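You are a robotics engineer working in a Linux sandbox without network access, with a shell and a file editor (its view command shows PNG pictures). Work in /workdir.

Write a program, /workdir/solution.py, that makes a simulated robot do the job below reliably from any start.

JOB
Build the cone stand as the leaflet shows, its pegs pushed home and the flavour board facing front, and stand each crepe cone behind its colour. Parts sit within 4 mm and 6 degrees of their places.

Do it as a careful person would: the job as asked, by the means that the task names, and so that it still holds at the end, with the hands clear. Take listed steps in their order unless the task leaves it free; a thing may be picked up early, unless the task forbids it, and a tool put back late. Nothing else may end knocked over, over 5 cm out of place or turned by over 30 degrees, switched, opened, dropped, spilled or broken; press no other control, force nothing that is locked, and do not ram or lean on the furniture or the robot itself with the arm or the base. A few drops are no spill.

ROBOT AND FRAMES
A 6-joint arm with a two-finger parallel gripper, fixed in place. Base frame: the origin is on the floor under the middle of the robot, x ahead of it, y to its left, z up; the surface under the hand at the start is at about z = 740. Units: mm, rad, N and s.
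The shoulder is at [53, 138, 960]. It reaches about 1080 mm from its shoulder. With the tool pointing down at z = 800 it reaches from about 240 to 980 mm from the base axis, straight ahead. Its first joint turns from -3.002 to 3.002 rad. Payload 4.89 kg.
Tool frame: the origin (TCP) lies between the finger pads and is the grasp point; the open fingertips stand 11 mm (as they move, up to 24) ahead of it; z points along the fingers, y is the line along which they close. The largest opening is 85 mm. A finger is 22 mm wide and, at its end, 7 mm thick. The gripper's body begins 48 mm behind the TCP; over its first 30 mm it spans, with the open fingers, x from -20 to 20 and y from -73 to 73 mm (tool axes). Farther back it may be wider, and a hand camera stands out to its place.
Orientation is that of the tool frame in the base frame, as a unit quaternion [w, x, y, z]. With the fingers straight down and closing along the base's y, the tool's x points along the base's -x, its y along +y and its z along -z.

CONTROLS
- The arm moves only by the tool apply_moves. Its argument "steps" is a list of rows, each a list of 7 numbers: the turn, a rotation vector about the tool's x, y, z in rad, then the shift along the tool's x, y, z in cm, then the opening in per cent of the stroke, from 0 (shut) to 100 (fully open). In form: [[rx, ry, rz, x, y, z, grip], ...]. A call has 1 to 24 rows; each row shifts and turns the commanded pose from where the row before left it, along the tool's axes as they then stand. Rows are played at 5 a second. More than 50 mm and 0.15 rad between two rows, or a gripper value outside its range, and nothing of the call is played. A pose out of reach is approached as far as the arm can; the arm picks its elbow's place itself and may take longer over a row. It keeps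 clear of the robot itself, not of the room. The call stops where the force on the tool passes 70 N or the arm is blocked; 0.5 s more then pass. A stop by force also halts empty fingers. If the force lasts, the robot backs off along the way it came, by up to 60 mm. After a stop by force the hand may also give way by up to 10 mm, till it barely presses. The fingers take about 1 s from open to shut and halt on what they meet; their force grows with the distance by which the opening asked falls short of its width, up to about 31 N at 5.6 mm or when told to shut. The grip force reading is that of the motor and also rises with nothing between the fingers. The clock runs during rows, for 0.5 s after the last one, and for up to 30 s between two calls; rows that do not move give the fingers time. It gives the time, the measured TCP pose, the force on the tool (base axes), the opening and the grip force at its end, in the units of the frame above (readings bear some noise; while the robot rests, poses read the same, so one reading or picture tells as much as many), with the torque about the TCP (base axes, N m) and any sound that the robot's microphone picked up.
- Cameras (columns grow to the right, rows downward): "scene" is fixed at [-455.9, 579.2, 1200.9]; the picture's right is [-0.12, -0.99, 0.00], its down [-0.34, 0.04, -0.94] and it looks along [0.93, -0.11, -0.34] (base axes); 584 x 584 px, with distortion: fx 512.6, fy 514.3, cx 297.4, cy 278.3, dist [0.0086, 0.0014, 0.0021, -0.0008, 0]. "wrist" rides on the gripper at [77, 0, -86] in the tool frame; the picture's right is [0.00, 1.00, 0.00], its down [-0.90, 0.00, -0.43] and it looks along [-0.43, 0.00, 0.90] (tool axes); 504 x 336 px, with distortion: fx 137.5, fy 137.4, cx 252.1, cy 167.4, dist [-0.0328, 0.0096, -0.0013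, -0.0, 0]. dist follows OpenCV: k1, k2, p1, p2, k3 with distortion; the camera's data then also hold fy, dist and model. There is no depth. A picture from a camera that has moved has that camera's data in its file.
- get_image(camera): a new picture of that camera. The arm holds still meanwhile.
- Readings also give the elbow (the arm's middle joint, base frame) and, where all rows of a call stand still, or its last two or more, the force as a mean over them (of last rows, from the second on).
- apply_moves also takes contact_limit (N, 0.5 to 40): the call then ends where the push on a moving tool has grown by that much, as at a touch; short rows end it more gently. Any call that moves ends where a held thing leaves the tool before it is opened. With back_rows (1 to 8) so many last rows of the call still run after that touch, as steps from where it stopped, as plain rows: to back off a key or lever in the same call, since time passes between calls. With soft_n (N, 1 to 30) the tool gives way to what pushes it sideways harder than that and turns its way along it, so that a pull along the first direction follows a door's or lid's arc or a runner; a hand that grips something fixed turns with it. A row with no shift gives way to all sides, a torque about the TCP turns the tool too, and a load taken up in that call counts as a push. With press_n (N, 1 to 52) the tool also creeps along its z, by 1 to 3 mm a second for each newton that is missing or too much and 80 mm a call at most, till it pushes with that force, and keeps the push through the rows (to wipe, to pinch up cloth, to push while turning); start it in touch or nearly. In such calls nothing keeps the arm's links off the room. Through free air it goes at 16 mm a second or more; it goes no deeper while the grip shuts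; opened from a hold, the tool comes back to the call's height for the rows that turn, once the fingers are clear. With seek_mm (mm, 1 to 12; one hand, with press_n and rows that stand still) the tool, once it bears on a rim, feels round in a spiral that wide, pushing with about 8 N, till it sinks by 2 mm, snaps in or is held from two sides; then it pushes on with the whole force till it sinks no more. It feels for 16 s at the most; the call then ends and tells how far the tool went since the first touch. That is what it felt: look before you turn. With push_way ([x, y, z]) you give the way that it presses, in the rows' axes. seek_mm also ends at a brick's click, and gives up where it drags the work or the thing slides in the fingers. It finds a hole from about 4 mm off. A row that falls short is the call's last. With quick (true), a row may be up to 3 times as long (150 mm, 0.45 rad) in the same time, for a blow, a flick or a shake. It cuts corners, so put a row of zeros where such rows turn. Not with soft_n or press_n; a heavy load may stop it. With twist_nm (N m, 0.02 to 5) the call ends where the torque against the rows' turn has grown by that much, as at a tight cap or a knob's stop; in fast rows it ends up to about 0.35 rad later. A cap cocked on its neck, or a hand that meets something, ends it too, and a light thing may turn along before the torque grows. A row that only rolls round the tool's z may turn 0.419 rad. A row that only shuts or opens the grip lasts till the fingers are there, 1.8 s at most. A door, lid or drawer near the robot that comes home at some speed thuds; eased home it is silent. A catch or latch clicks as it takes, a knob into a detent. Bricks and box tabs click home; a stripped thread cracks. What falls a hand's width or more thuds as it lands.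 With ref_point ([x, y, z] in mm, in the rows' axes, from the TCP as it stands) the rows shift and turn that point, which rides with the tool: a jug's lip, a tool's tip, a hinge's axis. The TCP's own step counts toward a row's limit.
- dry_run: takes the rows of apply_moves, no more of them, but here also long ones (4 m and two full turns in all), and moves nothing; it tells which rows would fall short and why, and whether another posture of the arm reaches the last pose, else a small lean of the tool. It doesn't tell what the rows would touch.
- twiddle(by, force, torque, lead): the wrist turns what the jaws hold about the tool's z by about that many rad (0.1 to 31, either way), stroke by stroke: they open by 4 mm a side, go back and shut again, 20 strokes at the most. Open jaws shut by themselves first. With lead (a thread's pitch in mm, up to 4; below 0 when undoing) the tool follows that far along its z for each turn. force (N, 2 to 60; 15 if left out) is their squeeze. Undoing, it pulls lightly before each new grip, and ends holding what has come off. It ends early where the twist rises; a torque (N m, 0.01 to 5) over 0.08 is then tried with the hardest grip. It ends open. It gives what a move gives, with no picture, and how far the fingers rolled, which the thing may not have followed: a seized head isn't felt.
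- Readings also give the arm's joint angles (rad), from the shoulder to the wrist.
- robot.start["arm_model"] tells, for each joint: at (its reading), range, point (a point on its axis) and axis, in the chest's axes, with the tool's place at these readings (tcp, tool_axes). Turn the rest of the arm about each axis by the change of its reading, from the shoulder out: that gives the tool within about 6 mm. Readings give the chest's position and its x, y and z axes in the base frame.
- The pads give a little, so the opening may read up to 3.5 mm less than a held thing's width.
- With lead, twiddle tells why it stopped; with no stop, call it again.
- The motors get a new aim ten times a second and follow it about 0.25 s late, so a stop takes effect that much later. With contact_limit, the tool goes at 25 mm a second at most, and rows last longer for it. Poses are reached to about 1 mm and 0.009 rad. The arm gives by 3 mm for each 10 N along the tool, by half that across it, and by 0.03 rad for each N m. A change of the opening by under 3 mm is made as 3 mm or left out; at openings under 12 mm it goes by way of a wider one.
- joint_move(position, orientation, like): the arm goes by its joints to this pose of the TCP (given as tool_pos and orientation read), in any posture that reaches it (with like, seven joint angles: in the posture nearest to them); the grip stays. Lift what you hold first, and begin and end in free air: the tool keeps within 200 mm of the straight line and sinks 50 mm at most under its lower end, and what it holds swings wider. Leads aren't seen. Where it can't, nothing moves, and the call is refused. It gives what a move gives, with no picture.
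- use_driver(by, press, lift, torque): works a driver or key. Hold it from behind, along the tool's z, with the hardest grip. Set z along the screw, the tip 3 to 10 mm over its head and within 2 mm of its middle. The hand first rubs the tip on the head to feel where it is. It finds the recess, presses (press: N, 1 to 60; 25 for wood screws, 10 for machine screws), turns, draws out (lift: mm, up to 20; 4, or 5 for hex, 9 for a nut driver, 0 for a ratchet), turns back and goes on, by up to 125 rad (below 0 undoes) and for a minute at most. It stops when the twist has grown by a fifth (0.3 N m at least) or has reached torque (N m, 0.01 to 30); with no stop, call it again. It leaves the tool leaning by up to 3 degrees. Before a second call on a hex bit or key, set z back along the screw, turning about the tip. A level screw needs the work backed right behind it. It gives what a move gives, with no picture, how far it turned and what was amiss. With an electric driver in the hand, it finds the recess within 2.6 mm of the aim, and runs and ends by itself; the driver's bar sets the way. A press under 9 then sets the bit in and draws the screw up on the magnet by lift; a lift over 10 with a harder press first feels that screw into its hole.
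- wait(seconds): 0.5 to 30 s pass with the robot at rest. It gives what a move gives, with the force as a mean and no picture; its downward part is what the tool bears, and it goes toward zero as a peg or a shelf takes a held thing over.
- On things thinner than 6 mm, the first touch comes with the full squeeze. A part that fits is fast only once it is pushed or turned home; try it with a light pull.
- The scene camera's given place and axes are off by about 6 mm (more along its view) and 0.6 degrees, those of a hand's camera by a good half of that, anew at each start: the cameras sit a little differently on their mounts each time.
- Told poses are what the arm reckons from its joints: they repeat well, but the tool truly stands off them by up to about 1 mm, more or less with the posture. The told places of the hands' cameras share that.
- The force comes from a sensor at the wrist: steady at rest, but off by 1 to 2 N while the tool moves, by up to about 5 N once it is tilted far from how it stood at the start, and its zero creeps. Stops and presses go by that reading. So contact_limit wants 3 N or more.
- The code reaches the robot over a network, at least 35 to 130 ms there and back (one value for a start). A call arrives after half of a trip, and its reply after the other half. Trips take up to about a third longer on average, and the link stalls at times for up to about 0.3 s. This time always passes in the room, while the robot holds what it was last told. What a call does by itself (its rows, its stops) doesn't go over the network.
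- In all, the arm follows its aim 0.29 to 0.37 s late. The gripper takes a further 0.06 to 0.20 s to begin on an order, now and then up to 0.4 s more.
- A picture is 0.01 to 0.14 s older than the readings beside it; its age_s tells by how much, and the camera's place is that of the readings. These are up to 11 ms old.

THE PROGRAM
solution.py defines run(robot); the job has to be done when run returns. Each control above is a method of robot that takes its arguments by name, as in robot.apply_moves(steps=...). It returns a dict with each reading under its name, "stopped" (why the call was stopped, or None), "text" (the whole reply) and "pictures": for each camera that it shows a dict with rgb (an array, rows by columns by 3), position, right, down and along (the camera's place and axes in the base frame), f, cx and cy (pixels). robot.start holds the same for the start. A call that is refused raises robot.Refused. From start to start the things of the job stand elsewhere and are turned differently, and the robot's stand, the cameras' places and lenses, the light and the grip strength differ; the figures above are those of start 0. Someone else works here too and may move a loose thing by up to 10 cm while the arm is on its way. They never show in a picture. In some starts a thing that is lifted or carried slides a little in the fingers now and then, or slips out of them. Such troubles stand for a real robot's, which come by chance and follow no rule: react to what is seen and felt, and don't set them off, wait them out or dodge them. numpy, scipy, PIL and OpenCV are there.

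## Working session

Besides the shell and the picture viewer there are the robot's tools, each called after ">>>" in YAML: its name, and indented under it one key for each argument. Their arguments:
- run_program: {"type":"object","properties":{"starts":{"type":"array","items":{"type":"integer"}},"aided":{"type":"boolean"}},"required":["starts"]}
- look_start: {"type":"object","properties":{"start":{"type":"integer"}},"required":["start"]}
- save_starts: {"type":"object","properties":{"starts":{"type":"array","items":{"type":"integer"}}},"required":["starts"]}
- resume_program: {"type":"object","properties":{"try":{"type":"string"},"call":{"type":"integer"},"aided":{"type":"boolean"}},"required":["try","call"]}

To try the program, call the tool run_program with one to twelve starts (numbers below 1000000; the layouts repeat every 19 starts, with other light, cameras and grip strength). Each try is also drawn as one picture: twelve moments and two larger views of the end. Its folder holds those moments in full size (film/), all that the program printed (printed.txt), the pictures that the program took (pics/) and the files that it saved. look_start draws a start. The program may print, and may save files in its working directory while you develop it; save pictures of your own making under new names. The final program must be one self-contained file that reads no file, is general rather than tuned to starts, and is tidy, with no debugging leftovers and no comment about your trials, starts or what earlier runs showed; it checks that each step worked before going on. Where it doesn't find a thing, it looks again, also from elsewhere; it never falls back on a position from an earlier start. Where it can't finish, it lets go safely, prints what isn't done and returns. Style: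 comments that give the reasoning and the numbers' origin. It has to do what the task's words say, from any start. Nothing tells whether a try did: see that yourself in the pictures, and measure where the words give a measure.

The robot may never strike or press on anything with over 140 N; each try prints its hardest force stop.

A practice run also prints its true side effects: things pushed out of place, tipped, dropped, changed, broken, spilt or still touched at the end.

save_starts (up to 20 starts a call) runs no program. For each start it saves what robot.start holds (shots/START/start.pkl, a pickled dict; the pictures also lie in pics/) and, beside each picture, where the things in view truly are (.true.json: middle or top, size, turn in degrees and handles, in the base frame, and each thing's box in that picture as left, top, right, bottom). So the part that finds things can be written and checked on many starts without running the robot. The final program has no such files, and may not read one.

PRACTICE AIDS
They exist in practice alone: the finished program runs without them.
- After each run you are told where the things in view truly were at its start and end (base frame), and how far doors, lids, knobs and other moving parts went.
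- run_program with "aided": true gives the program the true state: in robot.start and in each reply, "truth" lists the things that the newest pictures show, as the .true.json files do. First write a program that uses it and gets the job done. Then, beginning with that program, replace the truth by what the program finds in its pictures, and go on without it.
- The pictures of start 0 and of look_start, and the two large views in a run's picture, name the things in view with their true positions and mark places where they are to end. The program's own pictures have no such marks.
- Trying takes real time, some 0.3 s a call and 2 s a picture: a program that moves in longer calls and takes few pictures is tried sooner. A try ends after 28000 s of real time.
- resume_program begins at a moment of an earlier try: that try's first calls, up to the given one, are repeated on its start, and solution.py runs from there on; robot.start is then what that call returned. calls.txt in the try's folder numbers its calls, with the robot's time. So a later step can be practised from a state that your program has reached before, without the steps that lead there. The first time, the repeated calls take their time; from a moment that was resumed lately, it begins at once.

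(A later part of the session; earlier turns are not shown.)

```bash
cd /workdir && ls && cat build.sh && wc -l src/*.py
```

```text
build.sh
dev
old
pics
runs
shots
solution.py
src
start0
v
#!/bin/sh
# build.sh [dev files...]: concatenates the sources into solution.py
cd /workdir && cat src/*.py "$@" > solution.py && python3 -m py_compile solution.py && rm -rf __pycache__ && wc -l solution.py
   388 src/a_geometry.py
   492 src/b_vision.py
   162 src/c_arm.py
   396 src/d_scene.py
   215 src/e_plan.py
   460 src/f_job.py
  2113 total
```

```bash
cd /workdir && cat src/a_geometry.py
```

```text
"""Builds the cone stand in the leaflet's order and fills it with the crepe cones.

Every part is found by its colours in the hand camera and then measured by fitting the edges
of its shape. Each part is measured again just before it is gripped, in the fingers, and
after it is let go. All places of the stand are reckoned from the plinth, whose board groove
marks the front. Units: mm, rad, N. Poses are 4 x 4 matrices.
"""
import itertools

import cv2
import numpy as np
from scipy.ndimage import gaussian_filter1d
from scipy.optimize import linear_sum_assignment
from scipy.spatial import KDTree
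from scipy.spatial.distance import cdist
from scipy.spatial.transform import Rotation

X, Y, UP = np.eye(3)


class Trouble(Exception):
    """A step has gone wrong in a way that calls for another attempt, or for stopping."""


class Dropped(Trouble):
    """The part has slipped out of the fingers."""


# ------------------------------------------------------------------------------------ poses

def pose(place=(0, 0, 0), turn=(0, 0, 0)):
    """The pose with this origin and this rotation vector."""
    m = np.eye(4)
    m[:3, :3] = Rotation.from_rotvec(np.array(turn, float)).as_matrix()
    m[:3, 3] = place
    return m


def level(place, yaw=0.):
    return pose(place, (0, 0, yaw))


def inv(m):
    return np.linalg.inv(m)


def put(m, points):
    return np.asarray(points, float) @ m[:3, :3].T + m[:3, 3]


def shifted(m, by):
    """The pose moved along the base's axes."""
    return pose(by) @ m


def turn_of(m):
    return Rotation.from_matrix(m[:3, :3]).as_rotvec()


def yaw_of(m):
    return np.arctan2(m[1, 0], m[0, 0])


def lean_of(m):
    return np.arccos(np.clip(m[2, 2], -1, 1))


def wrap(angle):
    return (angle + np.pi) % (2 * np.pi) - np.pi


def heading(yaw):
    return np.array([np.cos(yaw), np.sin(yaw), 0.])


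def norm(v, axis=None):
    return np.linalg.norm(v, axis=axis)


def turned(m, count):
    """The pose, turned about its own z in so many even steps."""
    return [m @ level(0, 2 * np.pi * i / count) for i in range(count)]


def blend(poses):
    """The mean of poses that lie close together."""
    return pose(np.mean([m[:3, 3] for m in poses], 0),
                Rotation.from_matrix([m[:3, :3] for m in poses]).mean().as_rotvec())


# ----------------------------------------------------------------------------------- shapes

def oblong(x, y, length, width, cut=0.):
    """The outline of a rectangle round (x, y), with its corners cut off if asked."""
    a, b = length / 2, width / 2
    if cut:
        half = [(a - cut, -b), (a, cut - b), (a, b - cut), (a - cut, b)]
    else:
        half = [(a, -b), (a, b)]
    return np.vstack([half, -np.array(half)]) + (x, y)


def circle(x, y, radius, n=24):
    t = np.arange(n) * 2 * np.pi / n
    return np.c_[x + radius * np.cos(t), y + radius * np.sin(t)]


def spread(length, step):
    """Fractions along an edge, about a step apart and clear of its rounded ends."""
    n = max(1, int((length - 2) / step))
    return .5 + (np.arange(n) - (n - 1) / 2) * step / length


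# Stands an outline drawn in (y, z) upright, with its thickness along x.
UPRIGHT = np.array([[0., 0, 1, 0], [1, 0, 0, 0], [0, 1, 0, 0], [0, 0, 0, 1]])


class Prism:
    """An outline with holes, drawn out from one height to another."""
    CELLS = 4  # per mm, in the raster that tells what is solid

    def __init__(self, loops, low, high, frame=np.eye(4), top_only=False):
        self.loops = [np.array(loop, float) for loop in loops]
        self.frame, self.top_only = frame, top_only
        self.low = np.r_[self.loops[0].min(0), low]
        self.high = np.r_[self.loops[0].max(0), high]
        size = np.ceil((self.high - self.low)[:2] * self.CELLS).astype(int) + 2
        self.raster = np.zeros(size[::-1], np.uint8)
        for i, loop in enumerate(self.loops):
            corners = np.round((loop - self.low[:2]) * self.CELLS).astype(np.int32)
            cv2.fillPoly(self.raster, [corners], int(i == 0))

    def hides(self, points, eye):
        """Which of the points lie behind the prism as seen from the eye."""
        back = inv(self.frame)
        start = put(back, points)
        ray = put(back, eye) - start
        ray[abs(ray) < 1e-9] = 1e-9
        t0, t1 = (self.low - start) / ray, (self.high - start) / ray
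        enter = np.maximum(np.minimum(t0, t1).max(1), 0)
        leave = np.minimum(np.maximum(t0, t1).min(1), 1)
        hit = enter < leave
        t = enter[hit, None] + (leave - enter)[hit, None] * np.linspace(.01, .99, 24)
        at = start[hit, None, :2] + t[..., None] * ray[hit, None, :2] - self.low[:2]
        cell = np.round(at * self.CELLS).astype(int)
        hit[hit] = self.raster[cell[..., 1], cell[..., 0]].any(1)
        return hit

    def edges(self, step):
        """Points on the edges, each with the edge's direction and a way out of the solid."""
        rows = []
        low, high = self.low[2], self.high[2]
        for k, loop in enumerate(self.loops):
            side = np.roll(loop, -1, 0) - loop
            length = norm(side, 1)
            along = side / length[:, None]
            sense = np.sign(np.sum(loop[:, 0] * side[:, 1] - loop[:, 1] * side[:, 0]))
            out = (-sense if k else sense) * np.c_[along[:, 1], -along[:, 0]]
            for i, corner in enumerate(loop):
                for z, up in ((high, 1),) if self.top_only else ((high, 1), (low, -1)):
                    if length[i] > 2.5:
                        rows += [[*(corner + f * side[i]), z, *along[i], 0, *out[i], up]
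                                 for f in spread(length[i], step)]
                # Short edges get their points closer, as they alone fix a plate seen edge-on.
                if k == 0 and not self.top_only and out[i] @ out[i - 1] < .8:
                    rows += [[*corner, low + f * (high - low), 0, 0, 1, *(out[i] + out[i - 1]), 0]
                             for f in spread(high - low, min(step, (high - low) / 12))]
        rows = np.array(rows).reshape(-1, 3, 3) @ self.frame[:3, :3].T
        rows[:, 0] += self.frame[:3, 3]
        return rows

    def face(self):
        """Points 4 mm apart on the upper end face."""
        cells = np.argwhere(self.raster[::4 * self.CELLS, ::4 * self.CELLS])[:, ::-1]
        return put(self.frame, np.c_[4 * cells + self.low[:2], np.full(len(cells), self.high[2])])


class Shape:
    """A part made of prisms. Its origin is the middle of its underside."""
    rough = 1.

    def __init__(self, *prisms, step=3.):
        self.prisms = prisms
        if step:
            self.rows = np.vstack([p.edges(step) for p in prisms])
            self.skin = np.vstack([self.rows[:, 0]] + [p.face() for p in prisms])
            self.middle = (self.skin.min(0) + self.skin.max(0)) / 2

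    def edges(self, eye):
        return self.rows

    def hides(self, points, eye):
        return np.any([p.hides(points, eye) for p in self.prisms], 0)


class ConeShape:
    """A crepe cone, with its origin at its tip. Its outline depends on where the eye is."""
    RIM, SLEEVE, TOP = 129., 104., 139.
    rough = 2.  # its rim waves by 2 mm, so edges are matched twice as loosely

    def __init__(self):
        self.skin = np.vstack([self.ring(z, 36, 0)[:, 0] for z in np.arange(self.RIM, 0, -8)]
                              + [np.c_[circle(0, 0, r), np.full(24, z)]
                                 for r, z in ((19, self.RIM + 6), (8, self.TOP))])
        self.middle = self.TOP / 2 * UP

    def radius(self, z):
        return np.interp(z, [0, self.SLEEVE, self.RIM], [2, 23.8, 25.2])

    def ring(self, z, n, up):
        out = np.c_[circle(0, 0, 1, n), np.zeros(n)]
        return np.stack([out * self.radius(z) + z * UP, np.cross(UP, out), out + up * UP], 1)

    def edges(self, eye):
        rows = [self.ring(self.RIM, 48, 1), self.ring(self.SLEEVE, 36, 0)]
        slope = .21
        z = np.arange(4, self.RIM - 4, 3.)
        # The line of sight grazes the flank where the flank's normal is square to it.
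        grazing = (self.radius(0) + slope * eye[2]) / max(norm(eye[:2]), 1e-6)
        if abs(grazing) < .9:
            for side in (-1, 1):
                out = heading(np.arctan2(eye[1], eye[0]) + side * np.arccos(grazing))
                at = self.radius(z)[:, None] * out + z[:, None] * UP
                rows.append(np.stack(np.broadcast_arrays(at, UP + slope * out, 2 * out), 1))
        return np.vstack(rows)

    def hides(self, points, eye):
        ray = eye - points
        ray /= norm(ray, 1)[:, None]
        nearest = -(points[:, :2] * ray[:, :2]).sum(1) / ((ray[:, :2] ** 2).sum(1) + 1e-9)
        at_rim = (self.RIM - 1 - points[:, 2]) / np.where(abs(ray[:, 2]) < 1e-6, 1e-6, ray[:, 2])
        t = np.c_[at_rim, nearest[:, None] + np.linspace(-30, 30, 13)].clip(1, None)
        at = points[:, None] + t[..., None] * ray[:, None]
        inside = (at[..., 2] > 0) & (at[..., 2] < self.RIM)
        return (inside & (norm(at[..., :2], 2) < self.radius(at[..., 2]) - .3)).any(1)


# The kit's measures, from close pictures of its parts. In the plinth's frame x runs to the
# right and y to the back, as seen from the stand's front.
PLINTH_TOP = 26.
GROOVE_DEPTH = 18.
CHEEK_X, CHEEK_Y, BOARD_Y = 112., 10., -76.
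TENON_Y, TENON_HEIGHT = 37., 30.
SHOULDERS = (92., 132.)  # front and back, over the cheek's foot
SHELF_THICK = 12.
HOLE_PITCH = 68.
PEG_HEAD = (2.5, 18.5)  # its span along the peg's x; the shank points to -x
BOARD_HEIGHT = 58.


def cheek_outline():
    """The stepped outline of a cheek and the two peg holes in its tenons."""
    outline, holes = [(-70, 0), (70, 0)], []
    for y, z in ((TENON_Y, SHOULDERS[1]), (-TENON_Y, SHOULDERS[0])):
        top = z + TENON_HEIGHT
        outline += [(69.7 if y > 0 else 0, z), (y + 12.9, z), (y + 12.9, top - 3.2),
                    (y + 9.7, top), (y - 9.7, top), (y - 12.9, top - 3.2), (y - 12.9, z),
                    (0 if y > 0 else -69.7, z)]
        holes.append(oblong(y, z + 16.7, 11.5, 11.2))
    return [outline] + holes


PLINTH = Shape(Prism([oblong(0, 0, 280, 180), oblong(0, BOARD_Y, 180.9, 8.6)]
                     + [oblong(x, CHEEK_Y, 9.1, 139.9) for x in (-CHEEK_X, CHEEK_X)],
                     0, PLINTH_TOP, top_only=True), step=4.)
CHEEK = Shape(Prism(cheek_outline(), -4.3, 4.3, UPRIGHT), step=5.)
SHELF = Shape(Prism([oblong(0, 0, 290, 55.9, 3)]
                    + [oblong(x, 0, 10.2, 27.4) for x in (-CHEEK_X, CHEEK_X)]
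                    + [circle(x, 0, 18.2) for x in (-HOLE_PITCH, 0, HOLE_PITCH)],
                    0, SHELF_THICK))
PEG = Shape(Prism([oblong(10.5, 0, 15.4, 15.2)], 0, 15.9),
            Prism([[(2.8, -4.9), (2.8, 4.9), (-13.5, 4.9), (-18, 2.6), (-18, -2.6), (-13.5, -4.9)]],
                  0, 7.2), step=1.5)
BOARD = Shape(Prism([oblong(0, 0, 180, 8)], 0, BOARD_HEIGHT))
CONE = ConeShape()
RACK = Shape(Prism([oblong(0, 0, 96, 160)], 0, 20))
HOLDER = Shape(Prism([oblong(0, 0, 120, 40)], 0, 20))
TRAY_HOLES = [(x, y) for x in (-75, 0, 75) for y in (-37, 37)]
TRAY = Shape(Prism([oblong(0, 0, 224, 144)] + [circle(*hole, 18.2) for hole in TRAY_HOLES], 70, 80),
             *[Prism([oblong(x, 0, 6, 144)], 0, 70) for x in (-109, 109)], step=5.)
LEAFLET = Shape(Prism([oblong(0, 150, 420, 300)], -2, 0, pose(turn=(1.06, 0, 0))), step=8.)


def lying(shape, about=X, angle=0.):
    """The pose of a part that is turned so, and rests on z = 0 with its middle over the origin."""
    at = pose(turn=angle * about)
    return shifted(at, (*-put(at, shape.middle)[:2], -put(at, shape.skin)[:, 2].min()))


QUARTER = np.pi / 2
RESTS = {  # the ways in which each kind of part stays on a table
    "cheek": [lying(CHEEK, Y, a) for a in (QUARTER, -QUARTER)],
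    "shelf": [lying(SHELF)],
    "peg": [lying(PEG), lying(PEG, Y, QUARTER)]
    + [lying(PEG, X, a) for a in (QUARTER, -QUARTER, np.pi)],
    "board": [lying(BOARD)] + [lying(BOARD, about, a) for about in (X, Y)
                               for a in (QUARTER, -QUARTER)] + [lying(BOARD, X, np.pi)],
    "cone": [lying(CONE, Y, QUARTER - .2)]}


def tip_reach(opening):
    """How far the fingertips stand ahead of the TCP: they swing on links of 57.5 mm, which
    gives the stated 11 mm when open and 24 mm when shut."""
    return np.sqrt(57.5 ** 2 - (opening / 2 - 5.7) ** 2) - 33


def hand_shape(opening):
    """The gripper in the tool's frame, grown by about 2 mm, to mask it in pictures."""
    half, tip = opening / 2, tip_reach(opening)
    prisms = [Prism([[(-45, -150), (45, -150), (45, -80), (22, -52), (-22, -52), (-45, -80)]],
                    -23, 23, UPRIGHT)]
    for side in (-1, 1):
        pad = [(half + 1, tip + 2), (half + 16, tip + 2), (half + 16, tip - 40),
               (half + 1, tip - 40)]
        links = [(half - 1, tip - 36), (half + 35, tip - 43), (75, -90), (0, -90), (3, -75)]
        prisms += [Prism([np.array(pad) * (side, 1)], -13, 13, UPRIGHT),
                   Prism([np.array(links) * (side, 1)], -21, 21, UPRIGHT)]
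    return Shape(*prisms, step=None)


def hand_boxes(width, opening):
    """The room that the hand takes up between two openings, as boxes in the tool's frame that
    are mirrored in y: x from, x to, y from, y to, z from, z to."""
    inner, half, tip = width / 2, opening / 2, tip_reach(width)
    return np.array([(-11, 11, inner, half + 8, tip - 6, tip),  # fingertip
                     (-11.5, 11.5, inner, half + 14, tip - 38, tip - 6),  # finger
                     (-18, 18, half, half + 32, tip - 55, tip - 38),  # its links
                     (-18, 18, 0, min(half + 45, 73), tip - 70, tip - 55),
                     (-20, 20, 0, 73, -103, tip - 70),
                     (-40, 40, 0, 40, -250, -103),  # body
                     (-58, -20, 0, 20, -122, -80),  # box on its back
                     (40, 104, 0, 16, -130, -84)])  # camera


def box_gaps(boxes, tool, points, floor):
    """How far each of the hand's boxes is from the points and from the floor's height."""
    low, high = boxes[:, ::2], boxes[:, 1::2]
    at = put(inv(tool), points)
    at = at[at[:, 2] < 35]
    at[:, 1] = abs(at[:, 1])
    beyond = np.maximum(low - at[:, None], at[:, None] - high)
    gaps = (norm(beyond.clip(0), 2) + beyond.max(2).clip(None, 0)).min(0, initial=99)
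    rise = np.array([tool[2, 0], -abs(tool[2, 1]), tool[2, 2]])
    return np.minimum(gaps, tool[2, 3] + np.minimum(low * rise, high * rise).sum(1) - floor)


def hand_points(opening):
    """Points all through the hand, its corners among them, in the tool's frame."""
    half = np.array([point for box in hand_boxes(opening, opening) for point in itertools.product(
        *np.linspace(box[::2], box[1::2], 3).T)])
    return np.vstack([half, half * (1, -1, 1)])


class Thing:
    """A part with the pose at which it was last seen, and how deep it stands in a holder."""

    def __init__(self, name, shape, at, sunk=0.):
        self.name, self.shape, self.at, self.sunk = name, shape, at, sunk
        self.known = True  # false while its pose is only a guess
        self.colour = None  # of a cone; of the board, its three colours from left to right
        self.step = None  # of the leaflet, once it is built in

    @property
    def place(self):
        return self.at[:3, 3]

    @property
    def middle(self):
        return put(self.at, self.shape.middle)

    @property
    def skin(self):
        return put(self.at, self.shape.skin)

    def copy(self, at=None):
        return Thing(self.name, self.shape, self.at if at is None else at, self.sunk)

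    def alike(self, at=None):
        """The poses in which it looks and serves the same as in this one."""
        at = self.at if at is None else at
        return turned(at, {"shelf": 2, "cone": 24}.get(self.name, 1))

    def offset(self, at):
        """How far it is shifted and turned from a pose."""
        shift = self.middle - put(at, self.shape.middle)
        if self.name == "cone":
            return shift, lean_of(inv(at) @ self.at)
        return shift, min(norm(turn_of(inv(at) @ m)) for m in self.alike())
```

```bash
cd /workdir && cat src/b_vision.py
```

```text
# --------------------------------------------------------------------------------- pictures

def tool_pose(reading):
    w, x, y, z = reading["orientation"]
    return pose(reading["tool_pos"], Rotation.from_quat([x, y, z, w]).as_rotvec())


class Mount:
    """Where the hand camera sits on the tool: as told, and the error of that."""

    def __init__(self):
        self.samples = []
        self.told = np.eye(4)
        self.error = np.eye(4)
        self.green = (-.3, -.3, 4.5)  # the table's colour, till a picture has shown it

    def learn(self, tool, camera):
        # The tool's orientation is read to three decimals only, so several are averaged.
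        if len(self.samples) < 12:
            self.samples.append(inv(tool) @ camera)
            self.told = blend(self.samples)


class View:
    """One picture of the hand camera with all that is needed to project into it."""
    hands = {}

    def __init__(self, picture, reading, mount):
        self.rgb = np.asarray(picture["rgb"], np.float32)
        self.mount = mount
        axes = np.array([picture["right"], picture["down"], picture["along"]], float).T
        self.told = pose(picture["position"], Rotation.from_matrix(axes).as_rotvec())
        mount.learn(tool_pose(reading), self.told)
        self.focus = np.array([picture["f"], picture.get("fy", picture["f"])])
        # The told centre counts from the picture's corner, indices from a pixel's middle.
        self.centre = np.array([picture["cx"], picture["cy"]]) - .5
        self.dist = np.array(picture.get("dist", np.zeros(5)), float)
        opening = int(round(np.clip(reading["width"], 0, 85)))
        if opening not in View.hands:
            View.hands[opening] = hand_shape(opening)
        self.hand = View.hands[opening]
        self.layers = None

    @property
    def camera(self):
        return self.told @ self.mount.error

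    @property
    def tool(self):
        return self.told @ inv(self.mount.told)

    @property
    def eye(self):
        return self.camera[:3, 3]

    def pixels(self, points, camera=None):
        """Projects base-frame points; those behind or far beside the lens land outside."""
        local = put(inv(self.camera if camera is None else camera), points)
        depth = np.maximum(local[..., 2], 1e-3)
        x, y = (local[..., 0] / depth).clip(-4, 4), (local[..., 1] / depth).clip(-4, 4)
        k1, k2, p1, p2, k3 = self.dist
        r2 = x * x + y * y
        gain = 1 + r2 * (k1 + r2 * (k2 + r2 * k3))
        bent = np.stack([x * gain + 2 * p1 * x * y + p2 * (r2 + 2 * x * x),
                         y * gain + p1 * (r2 + 2 * y * y) + 2 * p2 * x * y], -1)
        return np.where(local[..., 2:] > 10, bent * self.focus + self.centre, -99.)

    def shows(self, points, things=(), margin=6):
        """Which points are in the picture and hidden neither by the hand nor by the things."""
        uv = self.pixels(points)
        size = np.array(self.rgb.shape[1::-1])
        seen = ((uv > margin) & (uv < size - margin)).all(1)
        for shape, at in [(self.hand, self.tool)] + [(t.shape, t.at) for t in things]:
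            if seen.any():
                back = inv(at)
                seen[seen] = ~shape.hides(put(back, points[seen]), put(back, self.eye))
        return seen

    def colours(self):
        """Maps of how well each pixel fits each material, and of where the hand is not.

        Colours are log ratios taken against the green table in the same picture, which
        cancels the exposure and the colour cast."""
        if self.layers is None:
            log = np.log(cv2.GaussianBlur(self.rgb, (0, 0), .6) + 4)
            red, blue, light = log[..., 0] - log[..., 1], log[..., 2] - log[..., 1], log[..., 1]
            table = (red < -.08) & (blue < -.1) & (light > np.percentile(light, 90) - 1.2)
            if table.sum() > 1500:
                self.mount.green = [np.median(c[table]) for c in (red, blue, light)]
            red, blue, light = (c - g for c, g in zip((red, blue, light), self.mount.green))

            def over(value, low, high):
                return np.clip((value - low) / (high - low), 0, 1)

            # Where the red channel is at its limit, lit wood looks paler than it is.
            glare = over(log[..., 0], np.log(235), np.log(255))
            wood = (over(red + .15 * glare, .22, .34) * over(red, .9, .7)
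                    * over(blue - .07 * glare, .03, -.05))
            self.layers = {
                "free": self.unhidden(),
                "green": (over(red + .15 * glare, .24, .14) * over(blue, .25, .15)
                          * over(light, -1.6, -1.1)),
                "wood": wood * over(light, -1.5, -1),
                "pale": wood * over(light, -.15, .15),
                "walnut": (over(red, .28, .37) * over(blue, -.16, -.06) * over(light, .25, .05)
                           * over(light, -1.3, -.9)),
                "white": (over(red, .08, .16) * over(red, .42, .34) * over(blue, -.06, .04)
                          * over(blue, .4, .3) * over(light, -.1, .3)),
                "blue": over(blue - red, .25, .5) * over(blue, .15, .35),
                "tint": np.dstack([red, blue, light])}
        return self.layers

    def rays(self):
        """The lines of sight of every fourth pixel, in the base frame."""
        rows, columns = self.rgb.shape[:2]
        grid = np.stack(np.meshgrid(np.arange(1.5, columns, 4), np.arange(1.5, rows, 4)), -1)
        flat = (grid - self.centre) / self.focus
        r2 = (flat ** 2).sum(2, keepdims=True)
        flat /= 1 + r2 * (self.dist[0] + r2 * self.dist[1])
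        return np.dstack([flat, np.ones_like(r2)]) @ self.camera[:3, :3].T

    def widened(self, coarse):
        """A mask over the rays, shrunk by one of them and brought to the picture's size."""
        return cv2.resize(cv2.erode(coarse.astype(np.float32), np.ones((3, 3))),
                          self.rgb.shape[1::-1])

    def unhidden(self):
        far = put(inv(self.tool), self.eye + 300 * self.rays())
        hidden = self.hand.hides(far.reshape(-1, 3), put(inv(self.tool), self.eye))
        return self.widened(~hidden.reshape(far.shape[:2]))

    def sample(self, layer, points):
        uv = self.pixels(points).astype(np.float32)
        if uv.ndim == 2:
            return self.sample(layer, np.asarray(points)[None])[0]
        return cv2.remap(self.colours()[layer], uv[..., 0], uv[..., 1], cv2.INTER_LINEAR)

    def edges_near(self, points, directions, reach):
        """For points on a shape's edges: the picture's best edge within reach (pixels) of
        each, the normal along which it was sought, and how much it can be trusted."""
        uv = self.pixels(points)
        along = self.pixels(points + .5 * directions) - uv
        along /= norm(along, 1)[:, None] + 1e-9
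        normal = np.c_[-along[:, 1], along[:, 0]]
        steps = np.arange(-reach - 2, reach + 2.01, .25)
        strip = (uv[:, None, None] + steps[:, None, None] * normal[:, None, None]
                 + np.array([-1., 0, 1])[:, None] * along[:, None, None])
        strip = strip.reshape(len(uv), -1, 2).astype(np.float32)
        profile = cv2.remap(self.rgb, strip[..., 0], strip[..., 1], cv2.INTER_CUBIC)
        profile = profile.reshape(len(uv), len(steps), 3, 3).mean(2)
        slope = 4 * norm(gaussian_filter1d(profile, 1.8, axis=1, order=1), 2)
        peak = np.zeros_like(slope)
        peak[:, 1:-1] = (slope[:, 1:-1] >= slope[:, :-2]) & (slope[:, 1:-1] > slope[:, 2:])
        # Near edges are preferred, lest a strong neighbour take the place of a weak one.
        merit = (peak * (abs(steps) <= reach) * np.minimum(slope, 45)
                 * np.exp(-.5 * (steps / (.6 * reach)) ** 2))
        i, k = np.arange(len(uv)), merit.argmax(1).clip(1, len(steps) - 2)
        left, mid, right = slope[i, k - 1], slope[i, k], slope[i, k + 1]
        between = (.5 * (left - right) / np.minimum(left - 2 * mid + right, -1e-6)).clip(-1, 1)
        # The grain makes slopes of about 4 grey levels a pixel.
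        trust = np.where(merit.max(1) > 0, ((mid - 4) / 18).clip(0, 1), 0)
        return uv + (steps[k] + .25 * between)[:, None] * normal, normal, trust


# ---------------------------------------------------------------------------- fitting edges

# How far each kind of fit may move a pose: mm along, then rad about, the thing's own axes.
ON_TABLE, ANY_WAY = (8, 8, 0, 0, 0, .15), (6, 6, 6, .1, .1, .1)
COARSE = (5, 4, 3, 2, 1.5, 1.5)  # pixels within which edges are sought, round by round


def match(view, thing, others, reach):
    """The thing's visible edge points in its own frame, and what the picture shows there."""
    rows = thing.shape.edges(put(inv(thing.at), view.eye))
    rows = rows[rows[:, 0, 2] >= thing.sunk - .01]
    seen = view.shows(put(thing.at, rows[:, 0] + .45 * rows[:, 2]),
                      [thing] + [t for t in others if t is not thing])
    rows = rows[seen]
    if not len(rows):
        return None
    found = view.edges_near(put(thing.at, rows[:, 0]), rows[:, 1] @ thing.at[:3, :3].T,
                            max(reach, 1.5 * thing.shape.rough))
    return (rows[:, 0], *found)


def solve(misses, trust, start, leeway, reach):
    """One robust Gauss-Newton step for misses(x), held toward x = 0 by the leeway."""
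    leeway = np.asarray(leeway, float)
    free = np.flatnonzero(leeway)
    miss = misses(start)
    slopes = np.stack([(misses(start + 1e-4 * np.eye(len(start))[i]) - miss) / 1e-4
                       for i in free], 1)
    pull = leeway[free] ** -2
    step = np.zeros(len(free))
    for _ in range(8):
        weight = trust / (1 + ((miss + slopes @ step) / (.25 * reach)) ** 2)
        step = np.linalg.solve(slopes.T @ (slopes * weight[:, None]) + np.diag(pull),
                               -slopes.T @ (weight * miss) - pull * start[free])
    result = start.copy()
    result[free] += step
    return result


def agreement(group, views, others=()):
    """The share of the things' visible edge points that have an edge within a pixel. A few
    points agree by chance, so what is hardly in view gets a low score."""
    hits = []
    for view, thing in itertools.product(views, group):
        found = match(view, thing, [*group, *others], 1.5)
        if found:
            points, uv, normal, trust = found
            miss = ((view.pixels(put(thing.at, points)) - uv) * normal).sum(1)
            hits.extend(np.interp(abs(miss), (.7, 1.3), (1, 0)) * (trust > .15))
    return sum(hits) / max(len(hits), 30 + 15 * (len(views) + len(group)))


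def fit(group, views, others=(), leeway=ON_TABLE, reaches=COARSE, frame=None):
    """Moves a group of things as one till their edges lie on the pictures', and returns the
    agreement. The leeway counts along the frame's axes, by default the first thing's."""
    frame = group[0].at if frame is None else frame
    seats = [inv(frame) @ thing.at for thing in group]
    x = np.zeros(6)
    for reach in reaches:
        found = [(view, seat, match(view, thing, [*group, *others], reach))
                 for view in views for thing, seat in zip(group, seats)]
        found = [(view, put(seat, f[0]), *f[1:]) for view, seat, f in found if f]
        if not found:
            return 0.

        def misses(x):
            at = frame @ pose(x[:3], x[3:])
            return np.concatenate([((view.pixels(put(at, points)) - uv) * normal).sum(1)
                                   for view, points, uv, normal, _ in found])

        x = solve(misses, np.concatenate([f[4] for f in found]), x, leeway,
                  reach * group[0].shape.rough)
        for thing, seat in zip(group, seats):
            thing.at = frame @ pose(x[:3], x[3:]) @ seat
    return agreement(group, views, others)


def calibrate(mount, views, thing):
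    """Finds the camera's true mount, and the pose and height of a flat thing that was seen with
    the hand turned and tilted in several ways."""
    mount.error, start = np.eye(4), thing.at
    # The mount is told to about 4 mm and 0.007 rad. The table's height is held far tighter than
    # it is told, as some thousand edge points pull at it, all with the same error.
    leeway = [5] * 3 + [.01] * 3 + [10, 10, .25, .1]

    def sighting(view):
        # Till the mount is known, each view puts the thing in a place of its own.
        trials = [thing.copy(start @ level((x, y, 0), yaw)) for x in range(-9, 10, 3)
                  for y in range(-9, 10, 3) for yaw in (-.025, 0, .025)]
        best = max(trials, key=lambda t: agreement([t], [view]))
        fit([best], [view], (), (4, 4, 4, .005, .005, .03), (2, 1.5, 1.5))
        return best

    def misses(x):
        at, error = start @ level(x[6:9], x[9]), pose(x[:3], x[3:6])
        return np.concatenate([
            ((view.pixels(put(at, points), view.told @ error) - uv) * normal).sum(1)
            for view, points, uv, normal, _ in found])

    x, sightings = np.zeros(len(leeway)), [sighting(view) for view in views]
    for scale in (6, 2, 1.5, 1.5):
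        found = [(view, match(view, seen, (), min(scale, 2))) for view, seen in zip(views, sightings)]
        found = [(view, *f) for view, f in found if f]
        if found:
            x = solve(misses, np.concatenate([f[4] for f in found]), x, leeway, scale)
        mount.error, thing.at = pose(x[:3], x[3:6]), start @ level(x[6:9], x[9])
        sightings = [thing] * len(views)


# ------------------------------------------------------------------------ finding by colour

def patch(length, width, x=0., y=0.):
    return [oblong(x, y, length, width)]


def border(length, width, gap, depth, x=0., y=0.):
    return [oblong(x, y, length + 2 * (gap + depth), width + 2 * (gap + depth)),
            oblong(x, y, length + 2 * gap, width + 2 * gap)]


def ring(inner, outer):
    return [circle(0, 0, outer), circle(0, 0, inner)]


def cheek_signs():
    signs = [(z, "wood", .5, patch(6, 130)) for z in (40, 75)]
    for z, y, length in ((SHOULDERS[0], -60, 18), (SHOULDERS[0], -12, 20), (122, -TENON_Y, 20),
                         (SHOULDERS[1], 12, 20), (SHOULDERS[1], 60, 18), (162, TENON_Y, 20)):
        signs += [(z, "pale", .25, patch(6, length, 0, y)),
                  (z, "pale", -.25, [oblong(0, y, 26, length), oblong(0, y, 14, length)])]
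    return signs


class Kind:
    """How a kind of part is known from above. Each sign is a height over the part's foot, a
    material, a weight and the area in which that material is wanted (or, below 0, not)."""

    def __init__(self, name, shape, foot, sunk, cell, turns, symmetry, apart, least, signs):
        self.name, self.shape, self.foot, self.sunk, self.cell = name, shape, foot, sunk, cell
        self.yaws = np.arange(turns) * 2 * np.pi / symmetry / turns
        self.apart, self.least, self.signs = apart, least, signs
        self.radius = max(norm(s[3][0], 1).max() for s in signs)


SHELF_HOLES = [circle(x, 0, 17) for x in (-HOLE_PITCH, 0, HOLE_PITCH)]
KINDS = {kind.name: kind for kind in (
    Kind("plinth", PLINTH, 0, 0, 4, 60, 2, 150, .4,
         [(PLINTH_TOP, "walnut", 1, patch(276, 176)),
          (PLINTH_TOP, "walnut", -.7, border(280, 180, 4, 14))]),
    Kind("shelf", SHELF, 0, 0, 3, 90, 2, 50, .5,
         [(SHELF_THICK, "pale", 1, patch(286, 52) + SHELF_HOLES),
          (SHELF_THICK, "pale", -.6, border(290, 56, 2, 10))]
         + [(SHELF_THICK, "pale", -.2, [circle(x, 0, 13)]) for x in (-HOLE_PITCH, 0, HOLE_PITCH)]),
    Kind("cheek", CHEEK, 4, 17, 2, 120, 1, 30, 1., cheek_signs()),
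    Kind("board", BOARD, 4, 17, 2, 90, 2, 100, .35,
         [(BOARD_HEIGHT, "white", 1, patch(176, 6)),
          (BOARD_HEIGHT, "white", -.6, patch(176, 14, 0, 18)),
          (BOARD_HEIGHT, "white", -.6, patch(176, 14, 0, -18)),
          (BOARD_HEIGHT, "white", -.3, border(180, 8, 3, 12)),
          (25, "green", -1, patch(170, 5))]),
    Kind("peg", PEG, 0, 0, 1.5, 36, 1, 30, .7,
         [(15, "blue", .5, patch(14, 14, 10.5)), (7, "blue", .5, patch(17, 7, -8)),
          (10, "green", .5, border(37, 16, 10, 8)), (10, "white", -1, border(37, 16, 10, 8)),
          (7, "blue", -.6, [oblong(-11, 0, 20, 22), oblong(-9.5, 0, 17, 12)]),
          (10, "blue", -1, border(37, 16, 8, 12))]),
    Kind("leaflet", LEAFLET, 0, 0, 8, 60, 1, 200, .3,
         [(z, "green", -.5, patch(410, 20, 0, z * .56)) for z in (20, 70)]
         + [(z, "white", .5, patch(410, 20, 0, z * .56)) for z in (20, 70, 150)]
         + [(20, "green", .3, patch(24, 24, x, 11)) for x in (-228, 228)]
         + [(0, "white", -.6, patch(410, 16, 0, -14))]),
    Kind("cone", CONE, 4.5, 75, 2, 1, 1, 45, .9,
         [(CONE.TOP - 6, "white", .7, [circle(0, 0, 8)]), (CONE.RIM, "wood", 1, ring(21, 25)),
          (CONE.RIM, "white", -.7, ring(20, 25)), (CONE.RIM, "wood", -.3, ring(29, 35)),
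          (CONE.RIM - 30, "green", -1, [circle(0, 0, 18)])]))}


def find(kind, views, floor, centre, radius, count, yaws=None):
    """The best-looking places for a kind of part that stands on the height floor, within a
    square round centre: a list of (score, thing), the best first."""
    cell = kind.cell
    half = int((radius + kind.radius) / cell) + 1
    axis = np.arange(-half, half + 1) * cell
    grid = np.stack(np.meshgrid(centre[0] + axis, centre[1] + axis, [0.]), -1)[:, :, 0]
    n = cv2.getOptimalDFTSize(len(axis))
    size = int(kind.radius / cell) + 2
    layers = {}
    for z, material in {sign[:2] for sign in kind.signs}:
        points = grid + (floor + kind.foot + z) * UP
        total, weights = 0., 1e-3
        for view in views:
            # Steep views count most: in them things hide each other least.
            ray = view.eye - points
            weight = view.sample("free", points) * (ray[..., 2] / norm(ray, 2)).clip(0) ** 6
            total, weights = total + weight * view.sample(material, points), weights + weight
        layers[z, material] = np.fft.rfft2((total / weights).astype(np.float32), (n, n))
    best = np.full((n, n), -9, np.float32)
    best_yaw = np.zeros((n, n), np.float32)
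    for yaw in kind.yaws if yaws is None else yaws:
        masks = {key: np.zeros((2 * size + 1,) * 2, np.float32) for key in layers}
        for z, material, weight, loops in kind.signs:
            mask = np.zeros((2 * size + 1,) * 2, np.uint8)
            # The mask is drawn mirrored, as a product of spectra is a convolution.
            corners = [(size - loop @ level(0, yaw)[:2, :2].T / cell) * 16 for loop in loops]
            cv2.fillPoly(mask, [c.round().astype(np.int32) for c in corners], 255, cv2.LINE_AA, 4)
            masks[z, material] += weight * mask.astype(np.float32) / mask.sum()
        spectrum = sum(layers[key] * np.fft.rfft2(masks[key], (n, n)) for key in layers)
        score = np.roll(np.fft.irfft2(spectrum, (n, n)), (-size, -size), (0, 1))
        best_yaw[score > best] = yaw
        best = np.maximum(best, score)
    best = best[:len(axis), :len(axis)]
    best[abs(grid[..., :2] - centre[:2]).max(2) > radius] = -9
    found = []
    while len(found) < count and best.max() > kind.least:
        i = np.unravel_index(best.argmax(), best.shape)
        at = level(grid[i] + (floor + kind.foot) * UP, float(best_yaw[i]))
        found.append((float(best[i]), Thing(kind.name, kind.shape, at, kind.sunk)))
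        best[norm(grid - grid[i], 2) < kind.apart] = -9
    return found


# --------------------------------------------------------------------- finding fallen parts

class Ground:
    """A map of the table that tells where nothing stands but parts of the job."""
    CELL, HALF = 5., 300

    def __init__(self, views, height, parts):
        self.height = height
        axis = (np.arange(2 * self.HALF) - self.HALF + .5) * self.CELL
        self.grid = np.stack(np.meshgrid(axis, axis, [height], indexing="ij"), -1)[:, :, 0]
        green = np.max([v.sample("green", self.grid) * v.sample("free", self.grid)
                        for v in views], 0)
        self.bare = cv2.morphologyEx(np.uint8(green > .5) | self.covered(parts, 5),
                                     cv2.MORPH_OPEN, np.ones((3, 3)))

    def cells(self, points):
        cells = (points[..., :2] / self.CELL + self.HALF).clip(0, 2 * self.HALF - 1).astype(int)
        return cells[..., 0], cells[..., 1]

    def covered(self, things, margin):
        mask = np.zeros(self.grid.shape[:2], np.uint8)
        for thing in things:
            cv2.fillConvexPoly(mask, cv2.convexHull(np.int32(self.cells(thing.skin)).T[:, ::-1]
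                                                    .copy()), 1)
        return cv2.dilate(mask, np.ones((margin, margin)))

    def room(self, things):
        """For each cell, its distance from the table's edge and from all that stands on it."""
        free = self.bare * (1 - self.covered(things, 1))
        return self.CELL * cv2.distanceTransform(free, cv2.DIST_L2, 5)


MATERIALS = {"plinth": "walnut", "cheek": "wood", "shelf": "wood", "peg": "blue",
             "rack": "wood", "holder": "wood", "tray": "white"}


def novelty(view, name, things, ground):
    """For each pixel, how likely a part of this kind lies along its ray: 1 where the bare table
    should be seen and isn't, 0 where it is seen, and a half where nothing can be told."""
    layers, rays = view.colours(), view.rays()
    reach = (view.eye[2] - ground.height) / (-rays[..., 2:]).clip(.05)
    likely = .5 + .5 * view.widened(ground.bare[ground.cells(view.eye + reach * rays)])
    for thing in sorted(things, key=lambda t: t.middle[2]):
        uv = view.pixels(thing.skin)
        uv = uv[uv[:, 0] != -99]
        if len(uv):
            mask = cv2.fillConvexPoly(np.zeros(likely.shape, np.uint8),
                                      cv2.convexHull(np.int32(uv.round())), 1)
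            mask = cv2.dilate(mask, np.ones((3, 3))) > 0
            # On a known thing, only a colour other than its own is news.
            own = layers[MATERIALS[thing.name]][mask] if thing.name in MATERIALS else 1
            likely[mask] = .9 - .4 * own
    fits = .5 + .5 * layers[MATERIALS[name]] if name in MATERIALS else 1
    likely = (1 - layers["green"]) * (.5 + (likely - .5) * (2 * fits - 1))
    return np.float32(.5 + (likely - .5) * layers["free"])


def seek(thing, views, things, ground, centre, radius):
    """Poses of any kind in which the part fills space that all views show to be taken by
    something new: a list of (score, pose), the best first. Guesses that start from each way
    of lying, and from tumbled poses, are improved by random steps that get ever smaller."""
    shape, random = thing.shape, np.random.default_rng(0)
    size = np.ptp(shape.skin, axis=0).max()
    cell = radius / 70
    axis = np.arange(-radius, radius, cell)
    heights = ground.height + np.arange(0, min(centre[2] - ground.height + radius, 240), cell)
    grid = np.stack(np.meshgrid(centre[0] + axis, centre[1] + axis, heights, indexing="ij"), -1)
    seen = []
    for view in views:
        uv = np.float32(view.pixels(grid.reshape(len(axis), -1, 3)))
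        seen.append(cv2.remap(novelty(view, thing.name, things, ground), uv[..., 0], uv[..., 1],
                              cv2.INTER_LINEAR, borderValue=.5).reshape(grid.shape[:3]))
    # Views that tell nothing about a cell are left out of its mean.
    weights = abs(np.array(seen) - .5) + .05
    taken = np.pad(((weights * seen).sum(0) / weights.sum(0) + np.min(seen, 0).clip(0, .5) * 2
                    * np.mean(seen, 0)) / 2, 1)
    corner = grid[0, 0, 0] - cell
    points = shape.skin[random.choice(len(shape.skin), 150)] - shape.middle

    def score(turns, places):
        at = np.einsum("...ij,nj->...ni", turns, points) + places[..., None, :]
        index = np.round((at - corner) / cell).clip(0, np.array(taken.shape) - 1).astype(int)
        return taken[index[..., 0], index[..., 1], index[..., 2]].mean(-1)

    rests = [level(0, yaw) @ rest for rest in RESTS[thing.name] + [np.eye(4)]
             for yaw in np.arange(8) * np.pi / 4]
    turns = np.array([m[:3, :3] for m in rests] + list(Rotation.random(32, random).as_matrix()))
    odds = np.exp(16 * taken[1:-1, 1:-1, 1:-1].astype(float)).ravel()
    places = grid.reshape(-1, 3)[random.choice(len(odds), (len(turns), 150), p=odds / odds.sum())]
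    each = np.arange(len(turns))
    places = places[each, score(turns[:, None], places).argmax(1)]
    for stride in np.geomspace(.25, .015, 40):
        steps = stride * random.normal(size=(len(turns), 30, 6)) * (np.arange(30) > 0)[:, None]
        steps *= random.random(steps.shape) < .5
        tried = (Rotation.from_rotvec(steps[..., :3].reshape(-1, 3)).as_matrix()
                 .reshape(len(turns), -1, 3, 3) @ turns[:, None],
                 places[:, None] + steps[..., 3:] * size / 2)
        scores = score(*tried)
        turns, places = (t[each, scores.argmax(1)] for t in tried)
    found = []
    for i in np.argsort(-scores.max(1)):
        at = pose(places[i], Rotation.from_matrix(turns[i]).as_rotvec()) @ pose(-shape.middle)
        offsets = [thing.copy(at).offset(other) for _, other in found]
        if all(norm(shift) > size / 10 or turn > .3 for shift, turn in offsets):
            found.append((float(scores[i].max()), at))
    return found
```

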